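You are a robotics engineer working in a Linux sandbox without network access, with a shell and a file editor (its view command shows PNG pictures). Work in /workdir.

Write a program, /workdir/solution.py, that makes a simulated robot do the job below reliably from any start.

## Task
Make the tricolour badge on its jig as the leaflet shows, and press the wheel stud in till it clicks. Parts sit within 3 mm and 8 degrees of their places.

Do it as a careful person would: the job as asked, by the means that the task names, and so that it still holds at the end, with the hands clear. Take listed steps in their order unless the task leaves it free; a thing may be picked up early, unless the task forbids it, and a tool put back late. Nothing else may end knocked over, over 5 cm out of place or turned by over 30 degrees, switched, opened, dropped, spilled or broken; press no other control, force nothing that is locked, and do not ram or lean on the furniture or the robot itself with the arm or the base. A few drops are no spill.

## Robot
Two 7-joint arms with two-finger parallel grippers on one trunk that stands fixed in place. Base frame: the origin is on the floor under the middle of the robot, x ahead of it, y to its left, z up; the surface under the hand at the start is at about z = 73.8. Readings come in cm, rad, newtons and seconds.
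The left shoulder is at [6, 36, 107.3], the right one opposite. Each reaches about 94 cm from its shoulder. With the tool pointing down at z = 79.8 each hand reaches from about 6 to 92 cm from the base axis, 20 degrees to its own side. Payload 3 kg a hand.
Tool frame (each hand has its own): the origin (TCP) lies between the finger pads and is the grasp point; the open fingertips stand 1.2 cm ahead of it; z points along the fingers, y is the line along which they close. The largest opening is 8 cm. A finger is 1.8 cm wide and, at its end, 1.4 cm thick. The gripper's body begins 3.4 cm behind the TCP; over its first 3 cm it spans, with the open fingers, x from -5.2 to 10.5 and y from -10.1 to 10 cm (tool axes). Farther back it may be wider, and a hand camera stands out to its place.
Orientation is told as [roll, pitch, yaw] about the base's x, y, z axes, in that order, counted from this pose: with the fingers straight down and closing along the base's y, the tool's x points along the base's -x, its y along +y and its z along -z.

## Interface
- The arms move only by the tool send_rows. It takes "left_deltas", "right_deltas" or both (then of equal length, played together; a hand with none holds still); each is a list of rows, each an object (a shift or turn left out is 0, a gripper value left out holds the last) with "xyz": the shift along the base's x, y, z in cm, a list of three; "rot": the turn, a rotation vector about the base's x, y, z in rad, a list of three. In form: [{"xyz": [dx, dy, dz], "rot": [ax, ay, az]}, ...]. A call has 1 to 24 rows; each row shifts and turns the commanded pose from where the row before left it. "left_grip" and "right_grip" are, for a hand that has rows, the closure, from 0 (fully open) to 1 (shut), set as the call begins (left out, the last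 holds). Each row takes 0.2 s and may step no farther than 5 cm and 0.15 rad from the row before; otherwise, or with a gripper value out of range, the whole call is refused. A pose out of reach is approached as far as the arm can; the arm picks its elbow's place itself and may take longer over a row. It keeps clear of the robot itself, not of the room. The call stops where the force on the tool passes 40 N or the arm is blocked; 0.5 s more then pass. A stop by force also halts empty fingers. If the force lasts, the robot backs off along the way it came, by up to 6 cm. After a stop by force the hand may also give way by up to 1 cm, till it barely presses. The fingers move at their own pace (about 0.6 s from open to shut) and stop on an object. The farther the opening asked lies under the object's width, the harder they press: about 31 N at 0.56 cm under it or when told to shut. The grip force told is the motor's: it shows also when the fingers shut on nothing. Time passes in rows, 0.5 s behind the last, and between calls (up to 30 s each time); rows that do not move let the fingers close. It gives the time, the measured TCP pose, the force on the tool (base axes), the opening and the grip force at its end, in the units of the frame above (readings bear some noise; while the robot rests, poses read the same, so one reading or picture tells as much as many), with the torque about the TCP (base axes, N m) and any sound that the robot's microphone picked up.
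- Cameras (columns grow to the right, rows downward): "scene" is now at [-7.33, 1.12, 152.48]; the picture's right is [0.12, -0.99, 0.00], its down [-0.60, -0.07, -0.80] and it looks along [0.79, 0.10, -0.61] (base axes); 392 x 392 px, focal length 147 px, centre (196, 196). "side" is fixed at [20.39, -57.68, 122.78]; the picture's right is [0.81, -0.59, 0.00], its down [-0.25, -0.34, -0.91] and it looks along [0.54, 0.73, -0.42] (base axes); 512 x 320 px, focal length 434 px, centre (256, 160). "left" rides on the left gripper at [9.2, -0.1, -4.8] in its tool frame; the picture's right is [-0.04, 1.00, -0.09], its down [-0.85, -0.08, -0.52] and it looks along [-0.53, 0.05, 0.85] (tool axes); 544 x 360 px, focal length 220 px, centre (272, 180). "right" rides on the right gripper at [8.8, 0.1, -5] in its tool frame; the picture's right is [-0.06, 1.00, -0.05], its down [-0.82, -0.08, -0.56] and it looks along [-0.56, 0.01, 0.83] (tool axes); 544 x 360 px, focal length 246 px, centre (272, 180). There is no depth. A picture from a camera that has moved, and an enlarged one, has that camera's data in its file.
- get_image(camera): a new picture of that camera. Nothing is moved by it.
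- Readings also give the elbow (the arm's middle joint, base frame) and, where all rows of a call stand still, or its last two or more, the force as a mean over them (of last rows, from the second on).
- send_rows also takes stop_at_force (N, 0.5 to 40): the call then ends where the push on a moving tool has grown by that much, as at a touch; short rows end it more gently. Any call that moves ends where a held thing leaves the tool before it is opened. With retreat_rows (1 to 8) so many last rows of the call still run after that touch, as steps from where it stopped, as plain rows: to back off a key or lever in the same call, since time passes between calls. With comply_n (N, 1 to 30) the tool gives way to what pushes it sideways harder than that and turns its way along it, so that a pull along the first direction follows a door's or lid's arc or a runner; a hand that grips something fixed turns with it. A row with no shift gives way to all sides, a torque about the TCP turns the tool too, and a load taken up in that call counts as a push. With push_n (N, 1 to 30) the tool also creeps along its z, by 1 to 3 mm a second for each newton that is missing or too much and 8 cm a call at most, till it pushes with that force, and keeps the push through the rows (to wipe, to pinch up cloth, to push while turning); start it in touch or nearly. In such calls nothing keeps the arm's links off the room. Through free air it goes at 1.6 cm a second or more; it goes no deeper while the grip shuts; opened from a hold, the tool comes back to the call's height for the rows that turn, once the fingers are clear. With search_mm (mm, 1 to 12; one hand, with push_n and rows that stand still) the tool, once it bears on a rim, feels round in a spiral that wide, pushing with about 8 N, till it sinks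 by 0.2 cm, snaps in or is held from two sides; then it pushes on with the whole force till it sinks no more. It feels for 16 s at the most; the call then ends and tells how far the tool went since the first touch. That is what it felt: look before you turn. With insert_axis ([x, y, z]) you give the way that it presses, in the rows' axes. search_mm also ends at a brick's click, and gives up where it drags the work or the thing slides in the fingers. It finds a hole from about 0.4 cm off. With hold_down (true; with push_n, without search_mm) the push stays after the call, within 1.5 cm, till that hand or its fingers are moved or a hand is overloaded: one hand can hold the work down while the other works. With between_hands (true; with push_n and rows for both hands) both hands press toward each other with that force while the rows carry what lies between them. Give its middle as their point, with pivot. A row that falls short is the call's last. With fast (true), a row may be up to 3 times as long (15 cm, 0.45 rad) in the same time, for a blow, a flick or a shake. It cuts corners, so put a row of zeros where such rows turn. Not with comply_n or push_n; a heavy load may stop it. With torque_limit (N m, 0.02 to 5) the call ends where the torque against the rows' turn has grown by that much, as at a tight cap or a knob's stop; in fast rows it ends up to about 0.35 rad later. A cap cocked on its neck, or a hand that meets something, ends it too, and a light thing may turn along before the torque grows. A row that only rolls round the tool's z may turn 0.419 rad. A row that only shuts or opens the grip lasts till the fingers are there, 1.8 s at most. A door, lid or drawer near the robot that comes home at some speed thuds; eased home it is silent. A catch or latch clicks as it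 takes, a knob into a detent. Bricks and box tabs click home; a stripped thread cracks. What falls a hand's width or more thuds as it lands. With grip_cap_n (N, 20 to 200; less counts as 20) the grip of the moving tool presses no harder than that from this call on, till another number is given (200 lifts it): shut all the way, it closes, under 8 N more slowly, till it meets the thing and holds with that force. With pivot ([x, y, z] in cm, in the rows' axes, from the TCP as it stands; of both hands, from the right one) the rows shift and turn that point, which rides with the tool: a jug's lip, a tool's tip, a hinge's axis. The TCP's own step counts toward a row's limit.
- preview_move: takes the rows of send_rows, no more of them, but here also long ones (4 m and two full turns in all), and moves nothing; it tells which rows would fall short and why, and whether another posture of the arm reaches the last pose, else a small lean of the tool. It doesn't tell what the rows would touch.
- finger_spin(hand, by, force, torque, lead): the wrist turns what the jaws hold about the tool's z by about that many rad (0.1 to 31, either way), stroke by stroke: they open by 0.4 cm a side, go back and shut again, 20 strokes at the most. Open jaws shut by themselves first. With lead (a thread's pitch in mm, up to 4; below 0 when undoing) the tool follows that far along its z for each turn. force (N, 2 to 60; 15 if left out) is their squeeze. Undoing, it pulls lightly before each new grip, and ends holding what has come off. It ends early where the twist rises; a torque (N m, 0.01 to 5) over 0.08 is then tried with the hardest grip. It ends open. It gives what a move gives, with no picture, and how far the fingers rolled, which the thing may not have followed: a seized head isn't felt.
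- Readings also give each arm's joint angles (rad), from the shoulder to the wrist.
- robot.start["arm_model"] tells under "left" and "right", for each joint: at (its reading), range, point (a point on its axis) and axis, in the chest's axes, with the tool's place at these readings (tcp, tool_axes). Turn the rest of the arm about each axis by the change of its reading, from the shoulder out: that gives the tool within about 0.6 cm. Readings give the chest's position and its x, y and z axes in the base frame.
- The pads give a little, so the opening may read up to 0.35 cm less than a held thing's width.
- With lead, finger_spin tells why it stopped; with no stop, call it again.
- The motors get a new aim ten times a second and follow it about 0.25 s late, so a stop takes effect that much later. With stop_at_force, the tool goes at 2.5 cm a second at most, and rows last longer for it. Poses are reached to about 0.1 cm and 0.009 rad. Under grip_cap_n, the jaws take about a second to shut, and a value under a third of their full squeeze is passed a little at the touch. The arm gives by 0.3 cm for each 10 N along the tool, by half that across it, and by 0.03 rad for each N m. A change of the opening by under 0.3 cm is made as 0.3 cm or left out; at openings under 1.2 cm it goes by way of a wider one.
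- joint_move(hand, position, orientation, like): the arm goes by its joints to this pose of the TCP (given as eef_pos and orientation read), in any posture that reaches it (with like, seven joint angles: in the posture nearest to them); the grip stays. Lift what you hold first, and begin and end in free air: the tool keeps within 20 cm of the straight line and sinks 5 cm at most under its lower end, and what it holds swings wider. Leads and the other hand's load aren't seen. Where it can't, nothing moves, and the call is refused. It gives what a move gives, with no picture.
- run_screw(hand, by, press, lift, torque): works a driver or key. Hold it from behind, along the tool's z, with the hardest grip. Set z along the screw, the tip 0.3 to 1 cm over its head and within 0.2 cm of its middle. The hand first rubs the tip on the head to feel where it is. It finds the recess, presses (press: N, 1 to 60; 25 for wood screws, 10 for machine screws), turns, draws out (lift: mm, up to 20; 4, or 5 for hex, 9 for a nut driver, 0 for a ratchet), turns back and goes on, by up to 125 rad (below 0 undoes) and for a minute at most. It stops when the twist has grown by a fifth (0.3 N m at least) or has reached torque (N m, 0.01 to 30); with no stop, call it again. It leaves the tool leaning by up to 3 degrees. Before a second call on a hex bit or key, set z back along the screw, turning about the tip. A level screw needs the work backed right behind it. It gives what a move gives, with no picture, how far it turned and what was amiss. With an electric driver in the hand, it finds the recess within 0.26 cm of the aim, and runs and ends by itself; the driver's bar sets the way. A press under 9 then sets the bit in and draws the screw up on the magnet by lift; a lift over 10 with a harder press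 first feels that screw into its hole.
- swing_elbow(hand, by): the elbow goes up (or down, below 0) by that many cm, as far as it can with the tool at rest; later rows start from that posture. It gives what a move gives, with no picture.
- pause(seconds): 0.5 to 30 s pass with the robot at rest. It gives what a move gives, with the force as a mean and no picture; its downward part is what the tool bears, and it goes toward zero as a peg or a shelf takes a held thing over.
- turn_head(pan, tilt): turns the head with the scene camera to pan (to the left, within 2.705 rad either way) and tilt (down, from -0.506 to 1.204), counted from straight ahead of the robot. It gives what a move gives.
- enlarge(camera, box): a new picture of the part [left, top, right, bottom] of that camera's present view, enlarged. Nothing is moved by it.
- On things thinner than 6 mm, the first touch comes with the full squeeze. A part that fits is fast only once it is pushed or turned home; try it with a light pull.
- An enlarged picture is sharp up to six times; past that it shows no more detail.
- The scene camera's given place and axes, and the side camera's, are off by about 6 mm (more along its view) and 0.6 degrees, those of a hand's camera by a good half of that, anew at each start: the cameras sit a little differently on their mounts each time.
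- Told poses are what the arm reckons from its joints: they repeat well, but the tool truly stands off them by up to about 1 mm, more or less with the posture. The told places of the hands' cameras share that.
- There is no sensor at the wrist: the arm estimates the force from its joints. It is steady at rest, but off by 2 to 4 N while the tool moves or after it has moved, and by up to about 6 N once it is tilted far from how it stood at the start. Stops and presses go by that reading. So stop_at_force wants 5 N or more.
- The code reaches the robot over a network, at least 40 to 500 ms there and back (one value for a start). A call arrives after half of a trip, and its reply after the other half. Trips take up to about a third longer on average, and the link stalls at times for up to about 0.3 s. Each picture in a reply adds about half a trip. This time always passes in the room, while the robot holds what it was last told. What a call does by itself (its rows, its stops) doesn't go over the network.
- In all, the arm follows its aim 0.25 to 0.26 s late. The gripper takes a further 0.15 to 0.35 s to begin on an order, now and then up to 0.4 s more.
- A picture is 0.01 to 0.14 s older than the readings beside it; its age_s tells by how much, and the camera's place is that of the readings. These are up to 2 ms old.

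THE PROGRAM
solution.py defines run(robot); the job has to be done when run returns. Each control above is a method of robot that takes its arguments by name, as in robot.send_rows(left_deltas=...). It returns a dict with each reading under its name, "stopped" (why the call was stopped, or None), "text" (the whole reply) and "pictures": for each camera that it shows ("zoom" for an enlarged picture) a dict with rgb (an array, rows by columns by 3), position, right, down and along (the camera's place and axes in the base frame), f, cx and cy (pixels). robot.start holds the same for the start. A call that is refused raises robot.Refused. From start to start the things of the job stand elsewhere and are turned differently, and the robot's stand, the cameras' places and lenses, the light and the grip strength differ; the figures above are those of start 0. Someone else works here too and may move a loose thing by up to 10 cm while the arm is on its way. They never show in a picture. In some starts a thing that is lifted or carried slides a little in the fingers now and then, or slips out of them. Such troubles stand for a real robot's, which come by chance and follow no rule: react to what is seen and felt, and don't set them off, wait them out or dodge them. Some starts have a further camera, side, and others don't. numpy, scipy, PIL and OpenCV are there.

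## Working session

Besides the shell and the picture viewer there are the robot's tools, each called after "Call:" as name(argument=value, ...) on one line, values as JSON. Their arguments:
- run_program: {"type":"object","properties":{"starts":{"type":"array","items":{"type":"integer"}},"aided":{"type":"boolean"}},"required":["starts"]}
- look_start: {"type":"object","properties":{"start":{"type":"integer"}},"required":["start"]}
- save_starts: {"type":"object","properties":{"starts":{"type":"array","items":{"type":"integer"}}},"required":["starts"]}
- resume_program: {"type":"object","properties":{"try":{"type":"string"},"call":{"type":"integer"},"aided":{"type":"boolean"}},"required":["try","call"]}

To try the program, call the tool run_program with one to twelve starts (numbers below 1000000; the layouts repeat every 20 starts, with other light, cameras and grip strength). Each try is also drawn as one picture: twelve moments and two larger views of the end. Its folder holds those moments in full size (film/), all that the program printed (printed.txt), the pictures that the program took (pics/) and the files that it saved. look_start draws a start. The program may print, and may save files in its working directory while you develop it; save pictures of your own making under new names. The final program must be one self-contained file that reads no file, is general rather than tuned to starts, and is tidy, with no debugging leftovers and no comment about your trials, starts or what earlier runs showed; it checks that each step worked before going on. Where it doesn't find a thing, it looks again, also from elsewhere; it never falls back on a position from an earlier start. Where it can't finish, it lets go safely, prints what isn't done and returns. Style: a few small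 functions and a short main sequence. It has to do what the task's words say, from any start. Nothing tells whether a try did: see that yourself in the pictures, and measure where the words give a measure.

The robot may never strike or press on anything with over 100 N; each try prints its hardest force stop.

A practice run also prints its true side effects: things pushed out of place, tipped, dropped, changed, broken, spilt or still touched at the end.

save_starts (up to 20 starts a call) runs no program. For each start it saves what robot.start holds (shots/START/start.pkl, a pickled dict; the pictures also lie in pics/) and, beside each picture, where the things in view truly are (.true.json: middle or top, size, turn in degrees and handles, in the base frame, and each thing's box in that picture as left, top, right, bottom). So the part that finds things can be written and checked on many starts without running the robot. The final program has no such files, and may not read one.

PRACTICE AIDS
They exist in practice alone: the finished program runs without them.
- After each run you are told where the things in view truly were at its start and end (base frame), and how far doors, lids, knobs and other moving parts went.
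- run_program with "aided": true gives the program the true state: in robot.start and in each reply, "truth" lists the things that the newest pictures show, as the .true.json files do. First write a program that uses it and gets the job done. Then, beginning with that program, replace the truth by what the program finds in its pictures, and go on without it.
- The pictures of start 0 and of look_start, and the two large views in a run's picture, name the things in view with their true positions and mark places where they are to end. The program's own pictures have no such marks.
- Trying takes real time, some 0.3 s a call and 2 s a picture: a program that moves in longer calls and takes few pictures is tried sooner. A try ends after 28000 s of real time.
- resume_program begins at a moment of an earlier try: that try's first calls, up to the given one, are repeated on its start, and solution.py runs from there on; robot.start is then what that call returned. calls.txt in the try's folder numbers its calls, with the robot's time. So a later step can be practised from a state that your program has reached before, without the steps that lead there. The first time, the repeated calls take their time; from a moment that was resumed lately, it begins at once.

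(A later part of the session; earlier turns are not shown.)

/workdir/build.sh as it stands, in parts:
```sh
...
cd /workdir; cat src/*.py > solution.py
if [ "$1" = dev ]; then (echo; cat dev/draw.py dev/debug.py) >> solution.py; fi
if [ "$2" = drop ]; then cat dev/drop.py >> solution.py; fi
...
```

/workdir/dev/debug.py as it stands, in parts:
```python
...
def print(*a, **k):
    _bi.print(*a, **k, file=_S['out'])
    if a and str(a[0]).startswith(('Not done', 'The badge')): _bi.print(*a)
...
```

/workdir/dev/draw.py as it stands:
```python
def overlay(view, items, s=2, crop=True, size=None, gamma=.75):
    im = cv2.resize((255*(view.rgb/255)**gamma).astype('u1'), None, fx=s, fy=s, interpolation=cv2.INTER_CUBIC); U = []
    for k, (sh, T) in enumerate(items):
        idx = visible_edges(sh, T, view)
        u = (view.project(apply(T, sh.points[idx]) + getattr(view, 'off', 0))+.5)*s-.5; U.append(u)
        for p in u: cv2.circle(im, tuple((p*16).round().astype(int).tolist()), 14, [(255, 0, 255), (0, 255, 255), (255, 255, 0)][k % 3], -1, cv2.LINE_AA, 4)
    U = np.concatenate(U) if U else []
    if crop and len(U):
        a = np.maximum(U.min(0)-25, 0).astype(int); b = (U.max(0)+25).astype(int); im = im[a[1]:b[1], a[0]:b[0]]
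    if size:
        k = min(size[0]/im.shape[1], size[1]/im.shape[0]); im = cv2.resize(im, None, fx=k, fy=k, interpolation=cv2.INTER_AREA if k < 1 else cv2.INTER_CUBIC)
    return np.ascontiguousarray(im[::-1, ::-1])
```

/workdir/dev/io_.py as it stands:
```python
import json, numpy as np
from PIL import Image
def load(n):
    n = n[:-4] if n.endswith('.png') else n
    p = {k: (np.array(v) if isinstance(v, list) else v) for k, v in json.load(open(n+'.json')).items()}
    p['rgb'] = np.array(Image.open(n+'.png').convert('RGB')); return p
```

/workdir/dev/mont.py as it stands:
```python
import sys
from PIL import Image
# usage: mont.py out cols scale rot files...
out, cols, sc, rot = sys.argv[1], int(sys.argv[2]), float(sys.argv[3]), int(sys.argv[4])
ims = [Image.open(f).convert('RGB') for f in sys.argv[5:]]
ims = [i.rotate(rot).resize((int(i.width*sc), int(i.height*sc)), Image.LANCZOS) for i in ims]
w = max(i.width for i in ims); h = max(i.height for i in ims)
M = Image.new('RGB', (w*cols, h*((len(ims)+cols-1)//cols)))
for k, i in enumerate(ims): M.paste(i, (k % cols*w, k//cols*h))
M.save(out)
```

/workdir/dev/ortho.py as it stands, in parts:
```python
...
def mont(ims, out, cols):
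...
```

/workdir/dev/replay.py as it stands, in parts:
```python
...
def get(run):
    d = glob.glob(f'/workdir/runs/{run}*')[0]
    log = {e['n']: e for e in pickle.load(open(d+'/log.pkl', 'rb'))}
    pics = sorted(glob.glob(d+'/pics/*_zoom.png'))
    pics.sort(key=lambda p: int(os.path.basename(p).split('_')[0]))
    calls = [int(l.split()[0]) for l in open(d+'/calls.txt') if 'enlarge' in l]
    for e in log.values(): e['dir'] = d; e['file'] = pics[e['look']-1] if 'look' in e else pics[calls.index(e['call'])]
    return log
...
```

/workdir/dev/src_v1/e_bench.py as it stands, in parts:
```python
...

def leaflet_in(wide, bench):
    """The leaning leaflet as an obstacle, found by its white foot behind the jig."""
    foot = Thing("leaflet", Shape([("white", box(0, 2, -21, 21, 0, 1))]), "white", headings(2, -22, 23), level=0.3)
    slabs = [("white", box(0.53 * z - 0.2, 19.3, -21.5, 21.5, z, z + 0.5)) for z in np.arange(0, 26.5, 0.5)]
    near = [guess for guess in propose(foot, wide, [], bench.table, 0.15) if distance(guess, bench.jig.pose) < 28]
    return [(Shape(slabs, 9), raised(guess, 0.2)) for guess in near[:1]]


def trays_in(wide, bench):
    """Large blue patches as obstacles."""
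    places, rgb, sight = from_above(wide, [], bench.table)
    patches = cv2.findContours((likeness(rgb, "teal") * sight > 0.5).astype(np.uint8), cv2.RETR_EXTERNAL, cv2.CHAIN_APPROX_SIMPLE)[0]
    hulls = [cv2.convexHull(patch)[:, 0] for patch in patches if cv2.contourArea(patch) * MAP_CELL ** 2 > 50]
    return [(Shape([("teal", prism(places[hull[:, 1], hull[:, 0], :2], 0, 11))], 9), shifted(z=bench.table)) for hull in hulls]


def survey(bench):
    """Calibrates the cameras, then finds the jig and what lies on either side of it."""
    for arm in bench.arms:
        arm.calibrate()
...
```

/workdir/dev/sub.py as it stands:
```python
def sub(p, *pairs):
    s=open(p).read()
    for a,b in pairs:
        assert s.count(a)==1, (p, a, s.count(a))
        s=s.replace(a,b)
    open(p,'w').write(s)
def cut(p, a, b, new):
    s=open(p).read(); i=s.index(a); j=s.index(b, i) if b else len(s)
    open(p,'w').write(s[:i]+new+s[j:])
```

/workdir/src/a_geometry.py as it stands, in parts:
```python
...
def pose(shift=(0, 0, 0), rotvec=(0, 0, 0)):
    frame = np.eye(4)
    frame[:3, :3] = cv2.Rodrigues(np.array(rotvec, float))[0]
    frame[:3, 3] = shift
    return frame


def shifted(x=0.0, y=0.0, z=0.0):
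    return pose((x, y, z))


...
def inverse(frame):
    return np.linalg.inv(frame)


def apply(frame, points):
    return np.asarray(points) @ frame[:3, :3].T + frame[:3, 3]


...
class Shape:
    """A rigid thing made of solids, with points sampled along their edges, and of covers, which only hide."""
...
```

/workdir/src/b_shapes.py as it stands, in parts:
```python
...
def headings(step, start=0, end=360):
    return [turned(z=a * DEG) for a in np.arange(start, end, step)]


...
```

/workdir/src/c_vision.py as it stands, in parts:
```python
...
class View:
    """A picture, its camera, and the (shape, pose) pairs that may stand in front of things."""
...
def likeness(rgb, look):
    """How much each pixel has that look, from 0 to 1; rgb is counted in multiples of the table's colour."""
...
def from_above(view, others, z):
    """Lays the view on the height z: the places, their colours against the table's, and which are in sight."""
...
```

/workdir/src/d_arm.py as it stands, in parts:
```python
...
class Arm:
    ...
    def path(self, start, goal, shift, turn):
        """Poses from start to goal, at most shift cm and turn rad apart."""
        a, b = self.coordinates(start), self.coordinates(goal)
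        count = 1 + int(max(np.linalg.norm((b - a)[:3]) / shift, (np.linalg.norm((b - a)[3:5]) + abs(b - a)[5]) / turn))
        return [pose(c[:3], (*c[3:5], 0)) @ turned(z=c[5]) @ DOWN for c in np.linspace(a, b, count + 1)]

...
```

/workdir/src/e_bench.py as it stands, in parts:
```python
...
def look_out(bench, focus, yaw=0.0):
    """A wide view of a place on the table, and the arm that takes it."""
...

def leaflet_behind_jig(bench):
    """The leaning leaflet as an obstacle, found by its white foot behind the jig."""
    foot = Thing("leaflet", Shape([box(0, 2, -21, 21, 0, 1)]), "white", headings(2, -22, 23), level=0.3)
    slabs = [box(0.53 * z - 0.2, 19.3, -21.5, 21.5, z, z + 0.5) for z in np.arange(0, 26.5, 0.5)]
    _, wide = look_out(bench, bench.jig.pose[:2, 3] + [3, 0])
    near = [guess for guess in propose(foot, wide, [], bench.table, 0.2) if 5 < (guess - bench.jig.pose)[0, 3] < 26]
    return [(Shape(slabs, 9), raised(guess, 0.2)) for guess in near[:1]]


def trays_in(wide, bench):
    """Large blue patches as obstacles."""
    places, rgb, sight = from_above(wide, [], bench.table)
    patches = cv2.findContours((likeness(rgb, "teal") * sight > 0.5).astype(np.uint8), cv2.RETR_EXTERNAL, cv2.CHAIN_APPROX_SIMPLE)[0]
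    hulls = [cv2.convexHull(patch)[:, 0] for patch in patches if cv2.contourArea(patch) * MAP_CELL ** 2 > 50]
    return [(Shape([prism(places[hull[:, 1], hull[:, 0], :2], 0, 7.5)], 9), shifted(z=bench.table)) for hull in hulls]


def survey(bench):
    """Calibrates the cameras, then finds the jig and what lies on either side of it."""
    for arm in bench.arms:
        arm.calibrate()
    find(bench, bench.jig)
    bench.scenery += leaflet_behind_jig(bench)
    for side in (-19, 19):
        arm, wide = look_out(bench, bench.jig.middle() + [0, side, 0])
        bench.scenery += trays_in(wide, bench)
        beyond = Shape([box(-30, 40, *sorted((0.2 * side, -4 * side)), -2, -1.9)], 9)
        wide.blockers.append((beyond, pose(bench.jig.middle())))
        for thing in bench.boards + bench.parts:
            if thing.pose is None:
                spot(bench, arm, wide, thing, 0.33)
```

View /tmp/m.png

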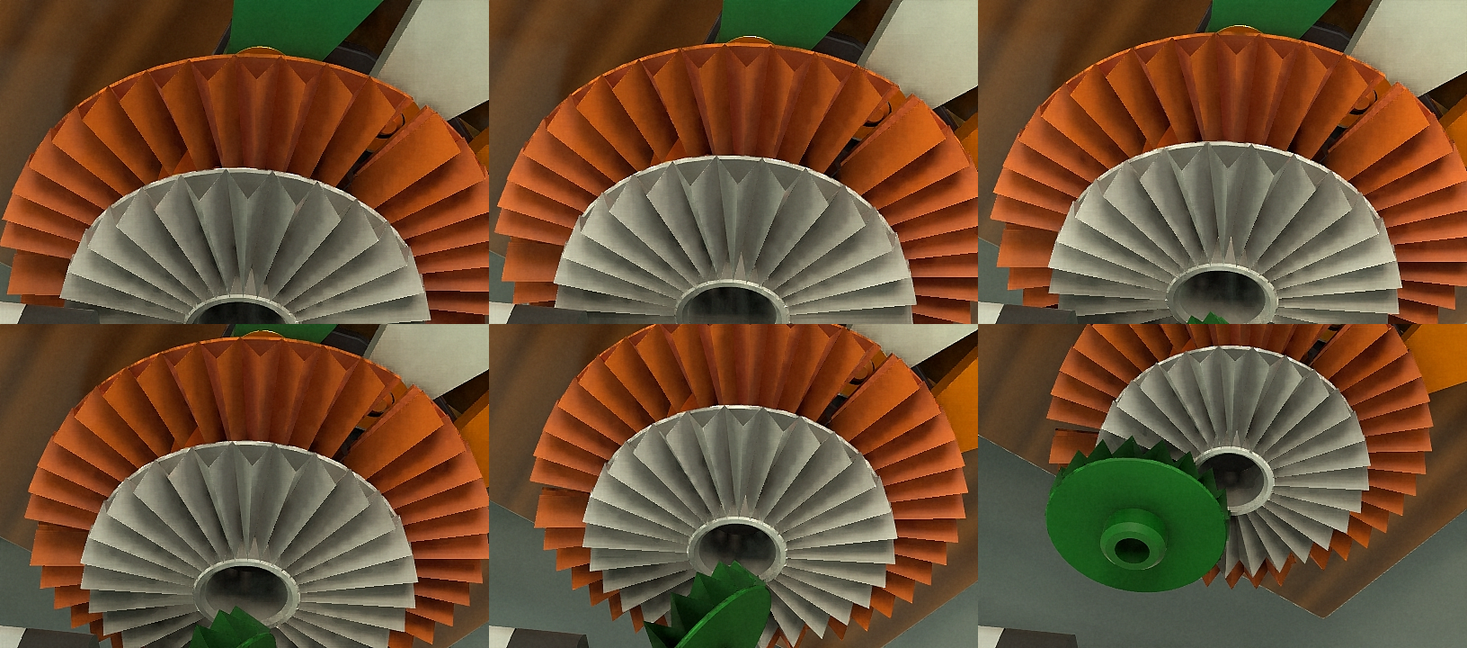

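```bash
cd /workdir && cat > solution.py <<'E'
import numpy as np
def run(robot):
    def shot():
        robot.enlarge(camera='right', box=[180,170,360,290])
    shot(); print(robot.start['text'][:900])
    r = robot.send_rows(right_deltas=[{}], right_grip=0.466, grip_cap_n=20); print(r['text'][:900]); shot()
    for dz in (0.6,2):
        r = robot.send_rows(right_deltas=[{"xyz":[0,0,dz]}]); print(r['right_eef_pos'], r['right_finger_gap'], r['right_ft_force'], r['stopped']); shot()
E
```

```text
(no output)
```

Call:
resume_program(try="014_start26", call=270)

```text
start 26: the program ran to its end; ended at 534 s after 7 calls; force stops 0; side effects: none; picture: runs/016_start26/film.png
truly, at the start (base frame, cm): badge back middle [74.8, 22.0, 76.5], turned 77.0 degrees; badge tail middle [63.6, 16.1, 76.5], turned -78.0 degrees; badge tail middle [65.1, 11.6, 76.5], turned 85.0 degrees; badge tail middle [62.3, 21.3, 76.5], turned 105.0 degrees; pleated fan middle [64.1, -17.5, 76.7], turned -102.0 degrees; pleated fan middle [70.7, -18.9, 76.7], turned -137.0 degrees; pleated fan middle [77.4, -20.2, 76.7], turned -102.0 degrees; large rosette middle [76.7, -34.0, 76.0], turned -167.0 degrees; small rosette middle [65.7, -26.0, 76.2], turned 165.0 degrees; wheel stud middle [82.2, -20.2, 75.7], turned 37.0 degrees; rosette board middle [69.9, -23.6, 76.4], turned -102.0 degrees; tail board middle [67.9, 17.0, 75.4], turned -78.0 degrees; badge jig middle [69.0, -4.1, 76.7], turned -107.0 degrees; flag middle [74.5, 50.4, 76.4], its own corners [[72.2, 42.7, 75.0], [68.5, 52.1, 74.6], [68.5, 58.6, 74.6], [84.3, 47.8, 74.7]], 36% lying open; white t-shirt middle [79.3, -58.7, 78.4], its own corners (two of the hem, then the upper outer ends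) [[78.8, -52.5, 75.1], [79.7, -58.8, 75.1], [70.2, -63.3, 75.0], [86.7, -53.3, 75.0]], the middle of its top edge [79.6, -67.8, 75.3], 19% lying open; laundry tray middle [78.7, -58.7, 77.3], turned -86.0 degrees
truly, at the end (base frame, cm): badge back middle [73.3, -5.5, 78.3], turned -106.0 degrees; badge tail middle [67.6, -0.6, 78.4], turned -121.0 degrees; badge tail middle [66.2, -3.3, 78.4], turned -108.0 degrees; badge tail middle [65.8, -6.4, 78.4], turned -93.0 degrees; pleated fan middle [72.2, -7.3, 79.1], turned 134.0 degrees; pleated fan middle [73.3, -3.4, 79.1], turned 13.0 degrees; pleated fan middle [76.3, -6.3, 79.1], turned -106.0 degrees; large rosette middle [74.0, -5.7, 79.5], turned -170.0 degrees; small rosette middle [74.0, -5.7, 80.2], turned 164.0 degrees; wheel stud middle [82.2, -20.2, 75.7], turned 95.0 degrees; badge jig middle [69.0, -4.1, 76.7], turned -107.0 degrees; rosette board middle [69.9, -23.6, 76.4], turned -102.0 degrees; badge leaflet middle [98.8, -4.2, 87.8], turned -88.0 degrees; tail board middle [67.9, 17.0, 75.4], turned -78.0 degrees; flag middle [74.5, 50.4, 76.4], its own corners [[72.2, 42.7, 75.0], [68.5, 52.1, 74.6], [68.5, 58.6, 74.6], [84.3, 47.8, 74.7]], 36% lying open
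time: 528.1
left_eef_pos: [44.03, 39.62, 107.25]
left_orientation: [-0.002, -0.004, -0.002]
left_ft_force: [0.8, 1.4, -0.4]
left_ft_torque: [-0.15, 0.09, -0.08]
left_finger_gap: 2.52
left_grasp_force: 0.0
left_joint angles: [-0.066, -0.515, -0.026, 2.58, -0.014, 1.073, -0.086]
left_elbow: [-2.41, 35.68, 138.91]
right_eef_pos: [73.95, -5.71, 81.58]
right_orientation: [0.012, 0.007, 0.289]
right_ft_force: [0.6, -0.4, -0.6]
right_ft_torque: [-0.2, 0.11, 0.13]
right_finger_gap: 3.67
right_grasp_force: 16.2
right_joint angles: [0.653, 0.97, -0.335, 1.286, 0.356, 0.946, -0.047]
right_elbow: [31.9, -19.62, 118.72]
right joints allow a turn about the tool's z of: [2.269, -4.014]
chest position: [0.01, 0.01, 107.3]
chest axes: [[1.0, 0.0, 0.0], [0.0, 1.0, 0.0], [0.0, 0.0, 1.0]]
head pan, tilt: [0.016, 0.613]
time: 530.0
left_eef_pos: [44.03, 39.61, 107.26]
left_orientation: [-0.002, -0.004, -0.002]
left_ft_force: [0.9, 1.5, -0.4]
left_mean force: [0.81, 1.43, -0.29]
left_ft_torque: [-0.16, 0.09, -0.07]
left_finger_gap: 2.52
left_grasp_force: 0.1
left_joint angles: [-0.066, -0.515, -0.026, 2.58, -0.014, 1.073, -0.086]
left_elbow: [-2.41, 35.68, 138.91]
right_eef_pos: [73.94, -5.7, 81.57]
right_orientation: [0.012, 0.007, 0.291]
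right_ft_force: [0.6, -0.5, -0.4]
right_mean force: [0.76, -0.48, -0.36]
right_ft_torque: [-0.2, 0.1, 0.13]
right_finger_gap: 4.28
right_grasp_force: 0.0
right_joint angles: [0.654, 0.97, -0.335, 1.286, 0.356, 0.948, -0.047]
right_elbow: [31.81, -19.61, 118.68]
right joints allow a turn about the tool's z of: [2.269, -4.014]
chest position: [0.01, -0.0, 107.3]
chest axes: [[1.0, 0.0, 0.0], [0.0, 1.0, 0.0], [0.0, 0.0, 1.0]]
head pan, tilt: [0.016, 0.613]
[73.95, -5.69, 82.11] 4.28 [0.1, 0.6, -0.2] None
[73.95, -5.74, 84.09] 4.28 [0.9, 0.8, -1.5] None
```

```bash
cd /workdir && python dev/mont.py /tmp/m.png 2 1.2 0 runs/016_start26/pics/*zoom.png
```

```text
(no output)
```

View /tmp/m.png

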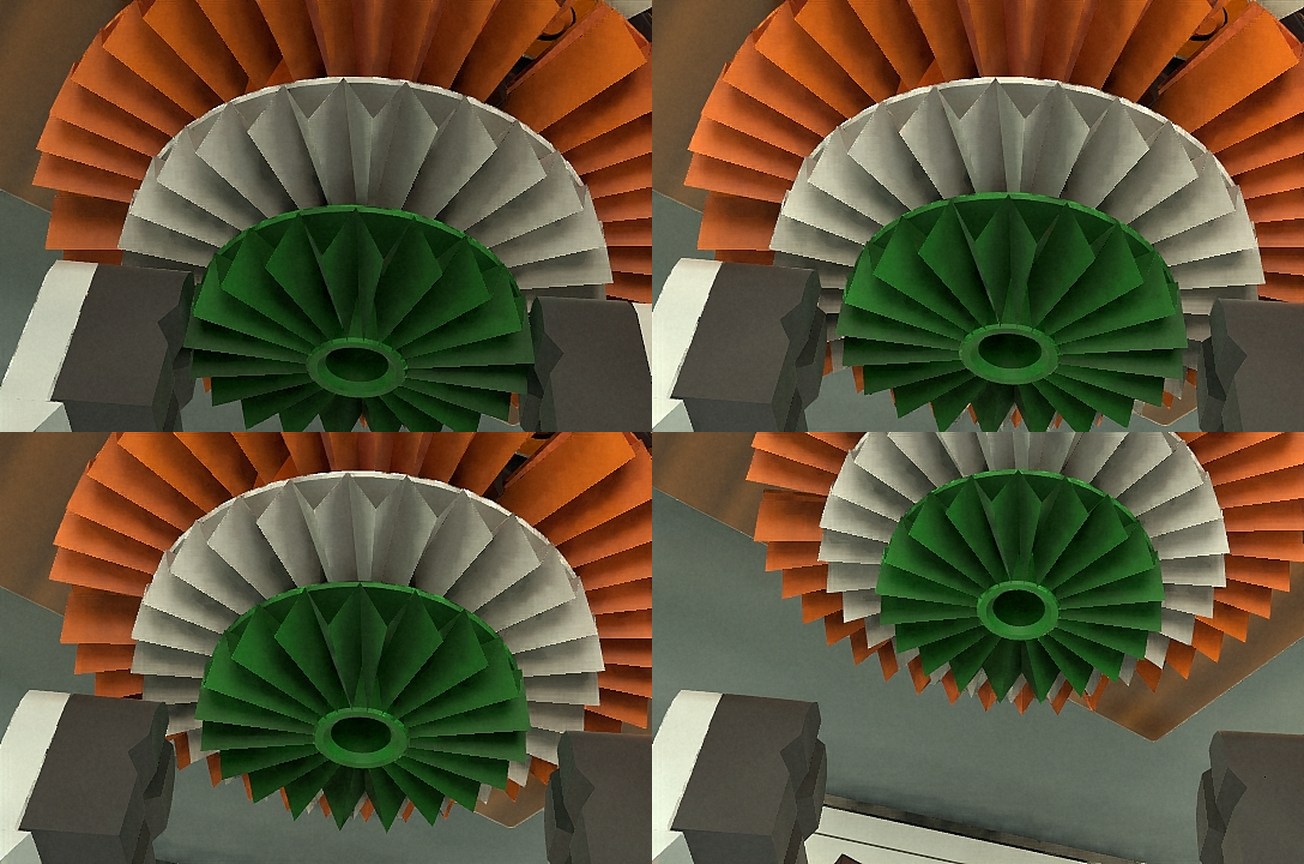

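```bash
cd /workdir && grep -n "stud\|leaflet\|board" runs/014_start28/log.txt | cut -c1-200 | head -12; grep -n "preview" runs/014_start28/log.txt | head -3;  grep -n "white tail" runs/014_start31/log.txt | cut -c1-200 | head -12; python - <<'E'
exec(open('dev/replay.py').read())
import subprocess
fs=[]
for r,nm in (('014_start28','wheel stud'),('014_start31','white tail')):
    L=get(r); e=[e for e in L.values() if e['name']==nm][-1]
    pics = sorted(glob.glob(e['dir']+'/pics/*_zoom.png'), key=lambda p: int(os.path.basename(p).split('_')[0]))
    fs+=[pics[e['look']-2], e['file']]
subprocess.run(['python','dev/mont.py','/tmp/m.png','2','1.3','180',*fs])
E
```

```text
6:leaflet ['[89.5  14.78 74.9 ] tilt 0.0 yaw -2.0']
7:  #002 survey/spot rosette board: [0.46 0.63] [ 71.   -11.9   74.81] tilt 0.1 yaw -14.8 d [0.5  0.1  0.26]
15:  #010 survey/spot wheel stud: [0.54] [87.14 -7.25 75.86] tilt 70.1 yaw -43.8 d [ 1.29  0.35 -1.34]
16:  #011 survey/spot tail board: [0.47 0.57] [69.02 30.32 74.86] tilt 0.0 yaw -14.3 d [ 0.02  0.07 -0.04]
320:PLAN none wheel stud
321:PLAN none wheel stud
322:wheel stud: no hand can get at it; trying again
325:  #115 install/find wheel stud: [0.63] [87.06 -7.23 75.97] tilt 70.1 yaw -45.5 d [-0.08  0.02  0.11]
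326:PLAN none wheel stud
327:PLAN none wheel stud
328:wheel stud: no hand can get at it; trying again
330:  #117 install/find wheel stud: [0.61] [87.04 -7.26 76.01] tilt 70.1 yaw -42.8 d [-0.02 -0.03  0.04]
38:     preview left hand would fall short: row 6, 7, 8 (row 6: joint 7 at its end (1 is at the shoulder); short by 16.2 cm and 0.471 rad; another posture of the arm reaches the last pose)
18:  #013 survey/spot white tail: [0.66] [70.12 24.69 75.92] tilt 3.6 yaw -1.9 d [ 0.14 -0.31 -0.15]
87:PLAN [86] white tail left cost 0.01 grip [-5.7   0.    1.23] w 2.0 c 0.00 pick [64.45 24.96 77.26 -0.06  0.02 -0.03] place [64.64  5.98 79.6   0.01  0.08 -0.06] real 140
89:  #034 move_part/pick white tail: [0.75] [69.98 24.53 75.97] tilt 0.0 yaw -2.0 d [-0.14 -0.17  0.05]
94:white tail: stopped in row 9 (left hand): the held thing left the tool; the commanded pose is now the measured one; trying again
98:  #036 install/find white tail: [0.66] [70.12 14.72 74.24] tilt 5.8 yaw -2.1 d [-0.    3.14 -6.11]
99:PLAN none white tail
100:PLAN none white tail
101:white tail: no hand can get at it; trying again
103:  #038 install/find white tail: [0.68] [70.2  14.66 74.13] tilt 0.0 yaw -2.2 d [ 0.08 -0.07 -0.11]
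104:PLAN none white tail
105:PLAN none white tail
106:white tail: no hand can get at it; trying again
```

View /tmp/m.png

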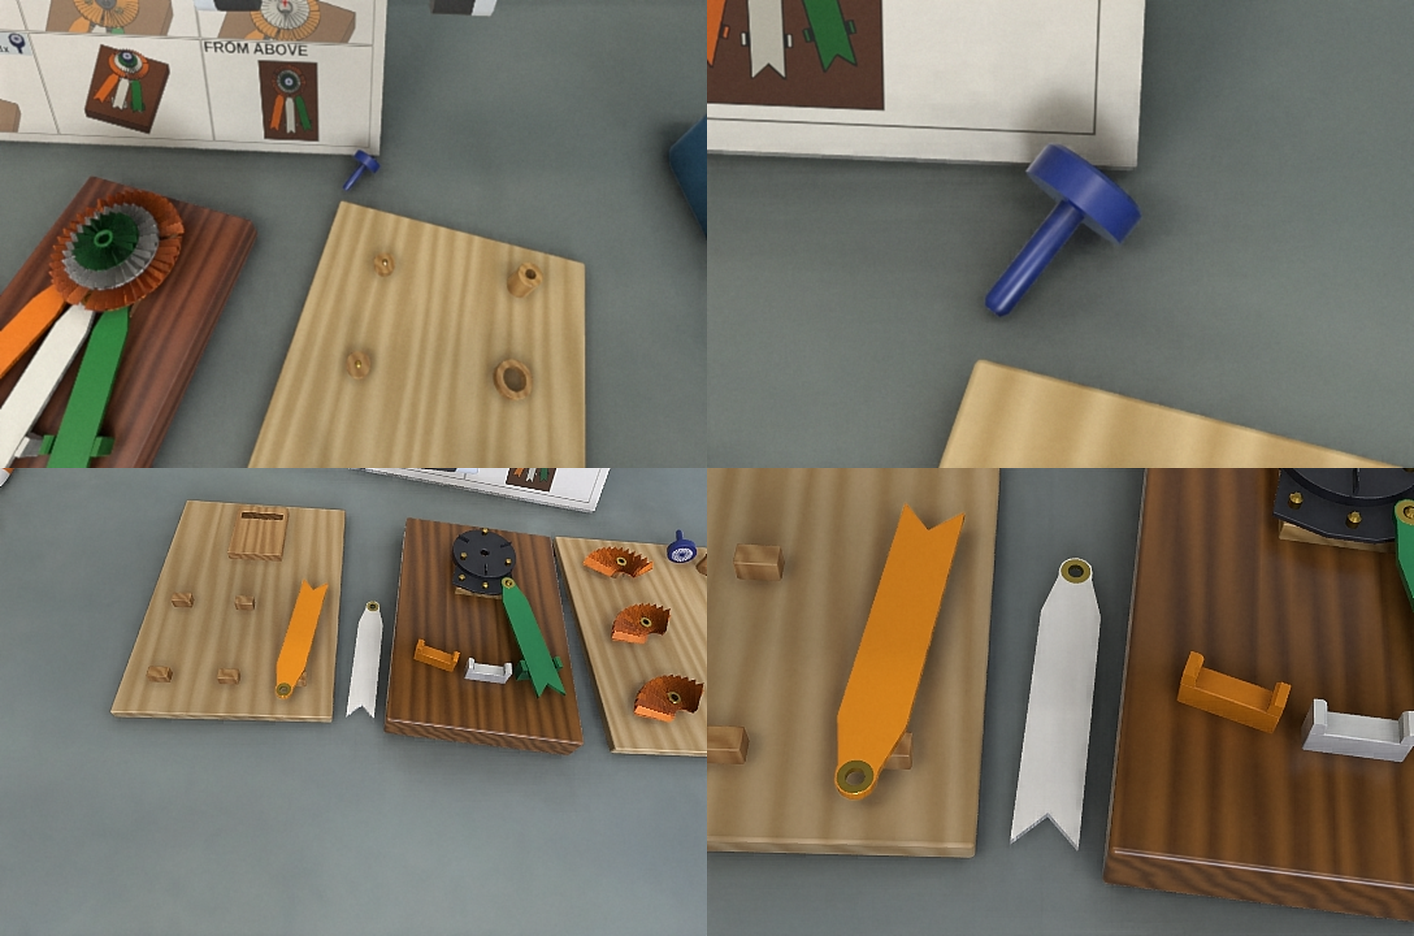

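```bash
cd /workdir && cat > dev/leaf.py <<'E'
exec(open('/workdir/dev/replay.py').read())
import json
def cases():
    for d in sorted(glob.glob('/workdir/runs/01[1-4]*')+glob.glob('/workdir/runs/01[7-9]*')):
        if not os.path.exists(d+'/log.pkl'): continue
        L = get(os.path.basename(d)); e = L[1]
        if 'look' not in e: continue
        pics = sorted(glob.glob(d+'/pics/*_zoom.png'), key=lambda p: int(os.path.basename(p).split('_')[0]))
        s = int(d.split('start')[1]) % 20
        tr = [t for f in glob.glob(f'/workdir/shots/{s}/pics/*scene*.true.json') for t in (lambda j: j if isinstance(j, list) else j['things'])(json.load(open(f))) if 'leaflet' in str(t)]
        yield os.path.basename(d), e['T'], View(load(pics[e['look']])), tr
if __name__ == '__main__':
    ims = []
    for name, jig, v, tr in cases():
        places, rgb, sight = from_above(v, [], jig[2,3]-3.5)
        like = likeness(rgb, 'white')*sight
        print(name, jig[:2,3], str(tr)[:200])
        sl = (slice(140,460), slice(160,320))
        im = np.hstack([np.clip(rgb[sl]*100,0,255), np.dstack([like[sl]*255]*3)]).astype('u1').transpose(1,0,2)[::-1,::-1]
        ims.append(im)
    ims = ims[-12:]
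    cv2.imwrite('/tmp/m.png', np.vstack([np.hstack(ims[k:k+4]) for k in (0,4,8)])[...,::-1])
E
python dev/leaf.py
```

```text
011_start22 [75.81 -0.98] [{'name': 'badge leaflet', 'centre': [96.0, -6.3, 87.2], 'size': [42.0, 19.3, 26.5], 'yaw': -90.0, 'tilt': 0, 'foot_top_z': [73.9, 100.4], 'box': [170, 92, 240, 144]}]
011_start24 [72.38  9.36] []
012_start20 [76.89  9.89] []
012_start21 [68.98  1.62] []
012_start23 [71.17 -6.86] [{'name': 'badge leaflet', 'centre': [92.2, 2.3, 86.8], 'size': [42.0, 19.3, 26.5], 'yaw': -96.0, 'tilt': 0, 'foot_top_z': [73.5, 100.1], 'box': [114, 160, 178, 208]}]
012_start25 [67.35  2.98] [{'name': 'badge leaflet', 'centre': [89.4, 5.4, 87.2], 'size': [42.0, 19.3, 26.5], 'yaw': -89.0, 'tilt': 0, 'foot_top_z': [73.9, 100.4], 'box': [136, 124, 203, 178]}]
013_start25 [67.27  2.95] [{'name': 'badge leaflet', 'centre': [89.4, 5.4, 87.2], 'size': [42.0, 19.3, 26.5], 'yaw': -89.0, 'tilt': 0, 'foot_top_z': [73.9, 100.4], 'box': [136, 124, 203, 178]}]
013_start26 [74.05 -5.77] []
013_start27 [68.31 -0.7 ] []
013_start28 [78.44  8.68] []
013_start29 [74.79 -2.38] []
013_start30 [73.35  8.85] [{'name': 'badge leaflet', 'centre': [91.3, -2.4, 87.0], 'size': [42.0, 19.3, 26.5], 'yaw': -88.0, 'tilt': 0, 'foot_top_z': [73.7, 100.3], 'box': [165, 87, 240, 145]}]
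014_start26 [74.04 -5.78] []
014_start28 [78.44  8.71] []
014_start29 [74.82 -2.37] []
014_start30 [73.29  8.88] [{'name': 'badge leaflet', 'centre': [91.3, -2.4, 87.0], 'size': [42.0, 19.3, 26.5], 'yaw': -88.0, 'tilt': 0, 'foot_top_z': [73.7, 100.3], 'box': [165, 87, 240, 145]}]
014_start31 [73.65  5.64] []
014_start32 [68.01  3.81] []
```

View /tmp/m.png

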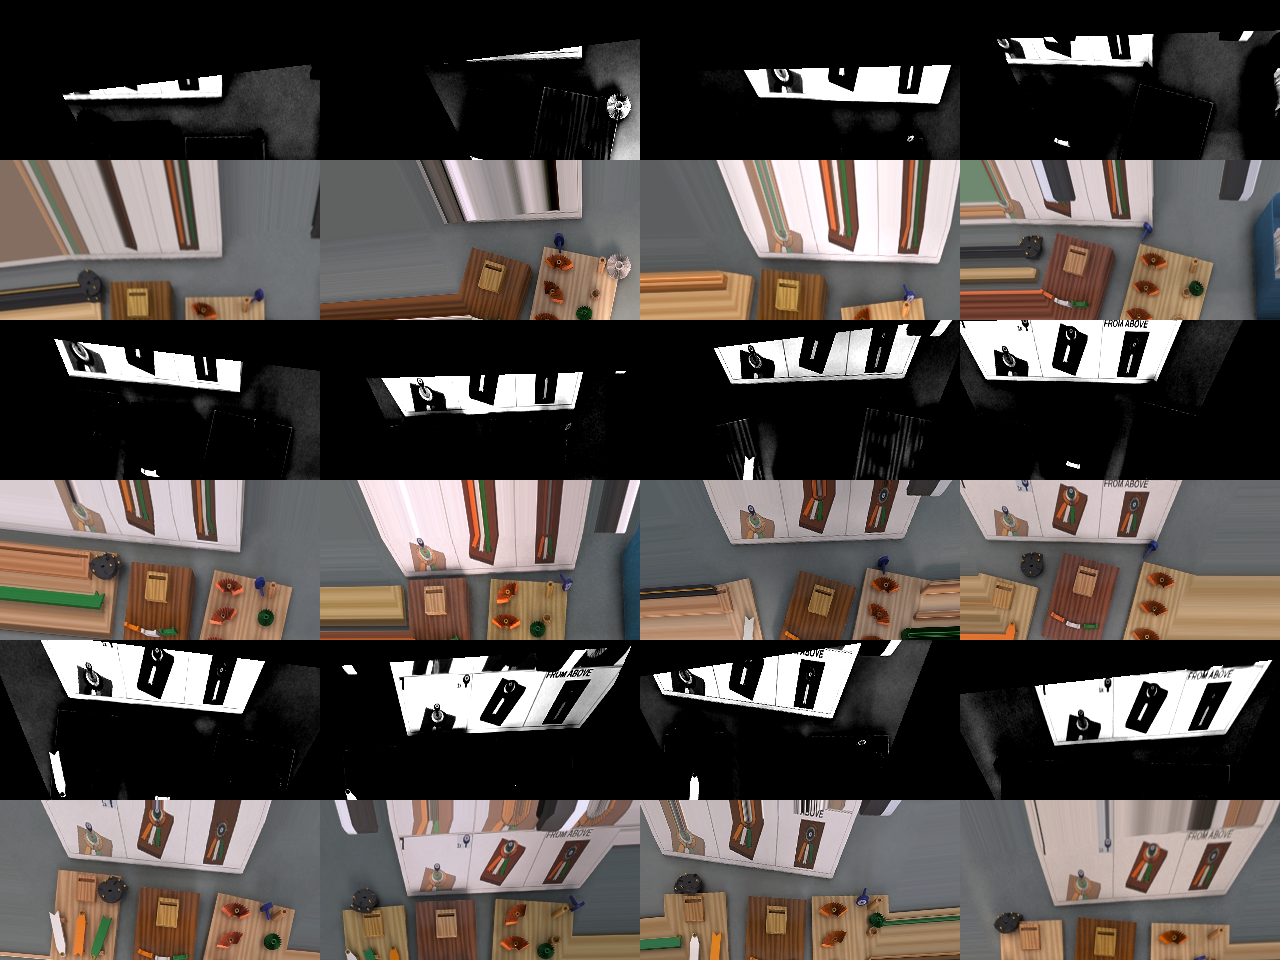

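```bash
cd /workdir && cat dev/sub.py && python - <<'E'
exec(open('dev/sub.py').read())
cut('src/e_bench.py','def leaflet_behind_jig','def trays_in','''def leaflet_in(wide, bench):
    """The leaning leaflet as an obstacle. Its foot is the line behind the jig where much white begins."""
    places, rgb, sight = from_above(wide, [], bench.table + 0.3)
    white = places[likeness(rgb, "white") * sight > 0.5]

    def band(line, near, far):
        x, y, _ = apply(inverse(line), white).T
        return y[(near < x) & (x < far) & (abs(y) < 40)]

    hub = shifted(*bench.jig.pose[:2, 3], bench.table)
    lines = [hub @ turn @ shifted(x) for turn in headings(1, -20, 21) for x in np.arange(5, 26, MAP_CELL)]
    foot = max(lines, key=lambda line: len(band(line, 0, 1)) - len(band(line, -2, 0)))
    if len(band(foot, 0, 1)) * MAP_CELL ** 2 < 12:
        return []
    slabs = [box(0.53 * z - 0.2, 19.3, -21.5, 21.5, z, z + 0.5) for z in np.arange(0, 26.5, 0.5)]
    return [(Shape(slabs, 9), foot @ shifted(y=np.median(band(foot, 0, 1))))]


''')
sub('src/e_bench.py',('''    bench.scenery += leaflet_behind_jig(bench)
''','''    arm, wide = look_out(bench, bench.jig.pose[:2, 3] + [3, 0])
    bench.scenery += leaflet_in(wide, bench)
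'''))
sub('dev/debug.py',("leaflet_behind_jig","leaflet_in"))
E
cat > /tmp/t.py <<'E'
__name__='x'
exec(open('/workdir/dev/leaf.py').read())
import time, types
for name, jig, v, tr in cases():
    if not name.startswith('014'): continue
    b = types.SimpleNamespace(table=jig[2,3]-3.5, jig=types.SimpleNamespace(pose=jig)); t=time.time()
    r = leaflet_in(v, b)
    print(name, [(apply(f,(9.65,0,0))[:2], np.arctan2(f[1,0],f[0,0])/DEG-90) for s,f in r], [(t['centre'],t['yaw']) for t in tr], round(time.time()-t,1))
E
python /tmp/t.py
```

```text
def sub(p, *pairs):
    s=open(p).read()
    for a,b in pairs:
        assert s.count(a)==1, (p, a, s.count(a))
        s=s.replace(a,b)
    open(p,'w').write(s)
def cut(p, a, b, new):
    s=open(p).read(); i=s.index(a); j=s.index(b, i) if b else len(s)
    open(p,'w').write(s[:i]+new+s[j:])
014_start26 [(array([98.89, -4.19]), np.float64(-88.0))] [] 0.4
014_start28 [(array([98.92, 13.09]), np.float64(-91.0))] [] 0.6
014_start29 [(array([97.69, -0.81]), np.float64(-95.0))] [] 0.6
014_start30 [(array([91.42, -4.45]), np.float64(-88.0))] [([91.3, -2.4, 87.0], -88.0)] 0.7
014_start31 [(array([97.65, 11.84]), np.float64(-98.0))] [] 0.5
014_start32 [(array([89.39, -5.87]), np.float64(-86.0))] [] 0.7
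```

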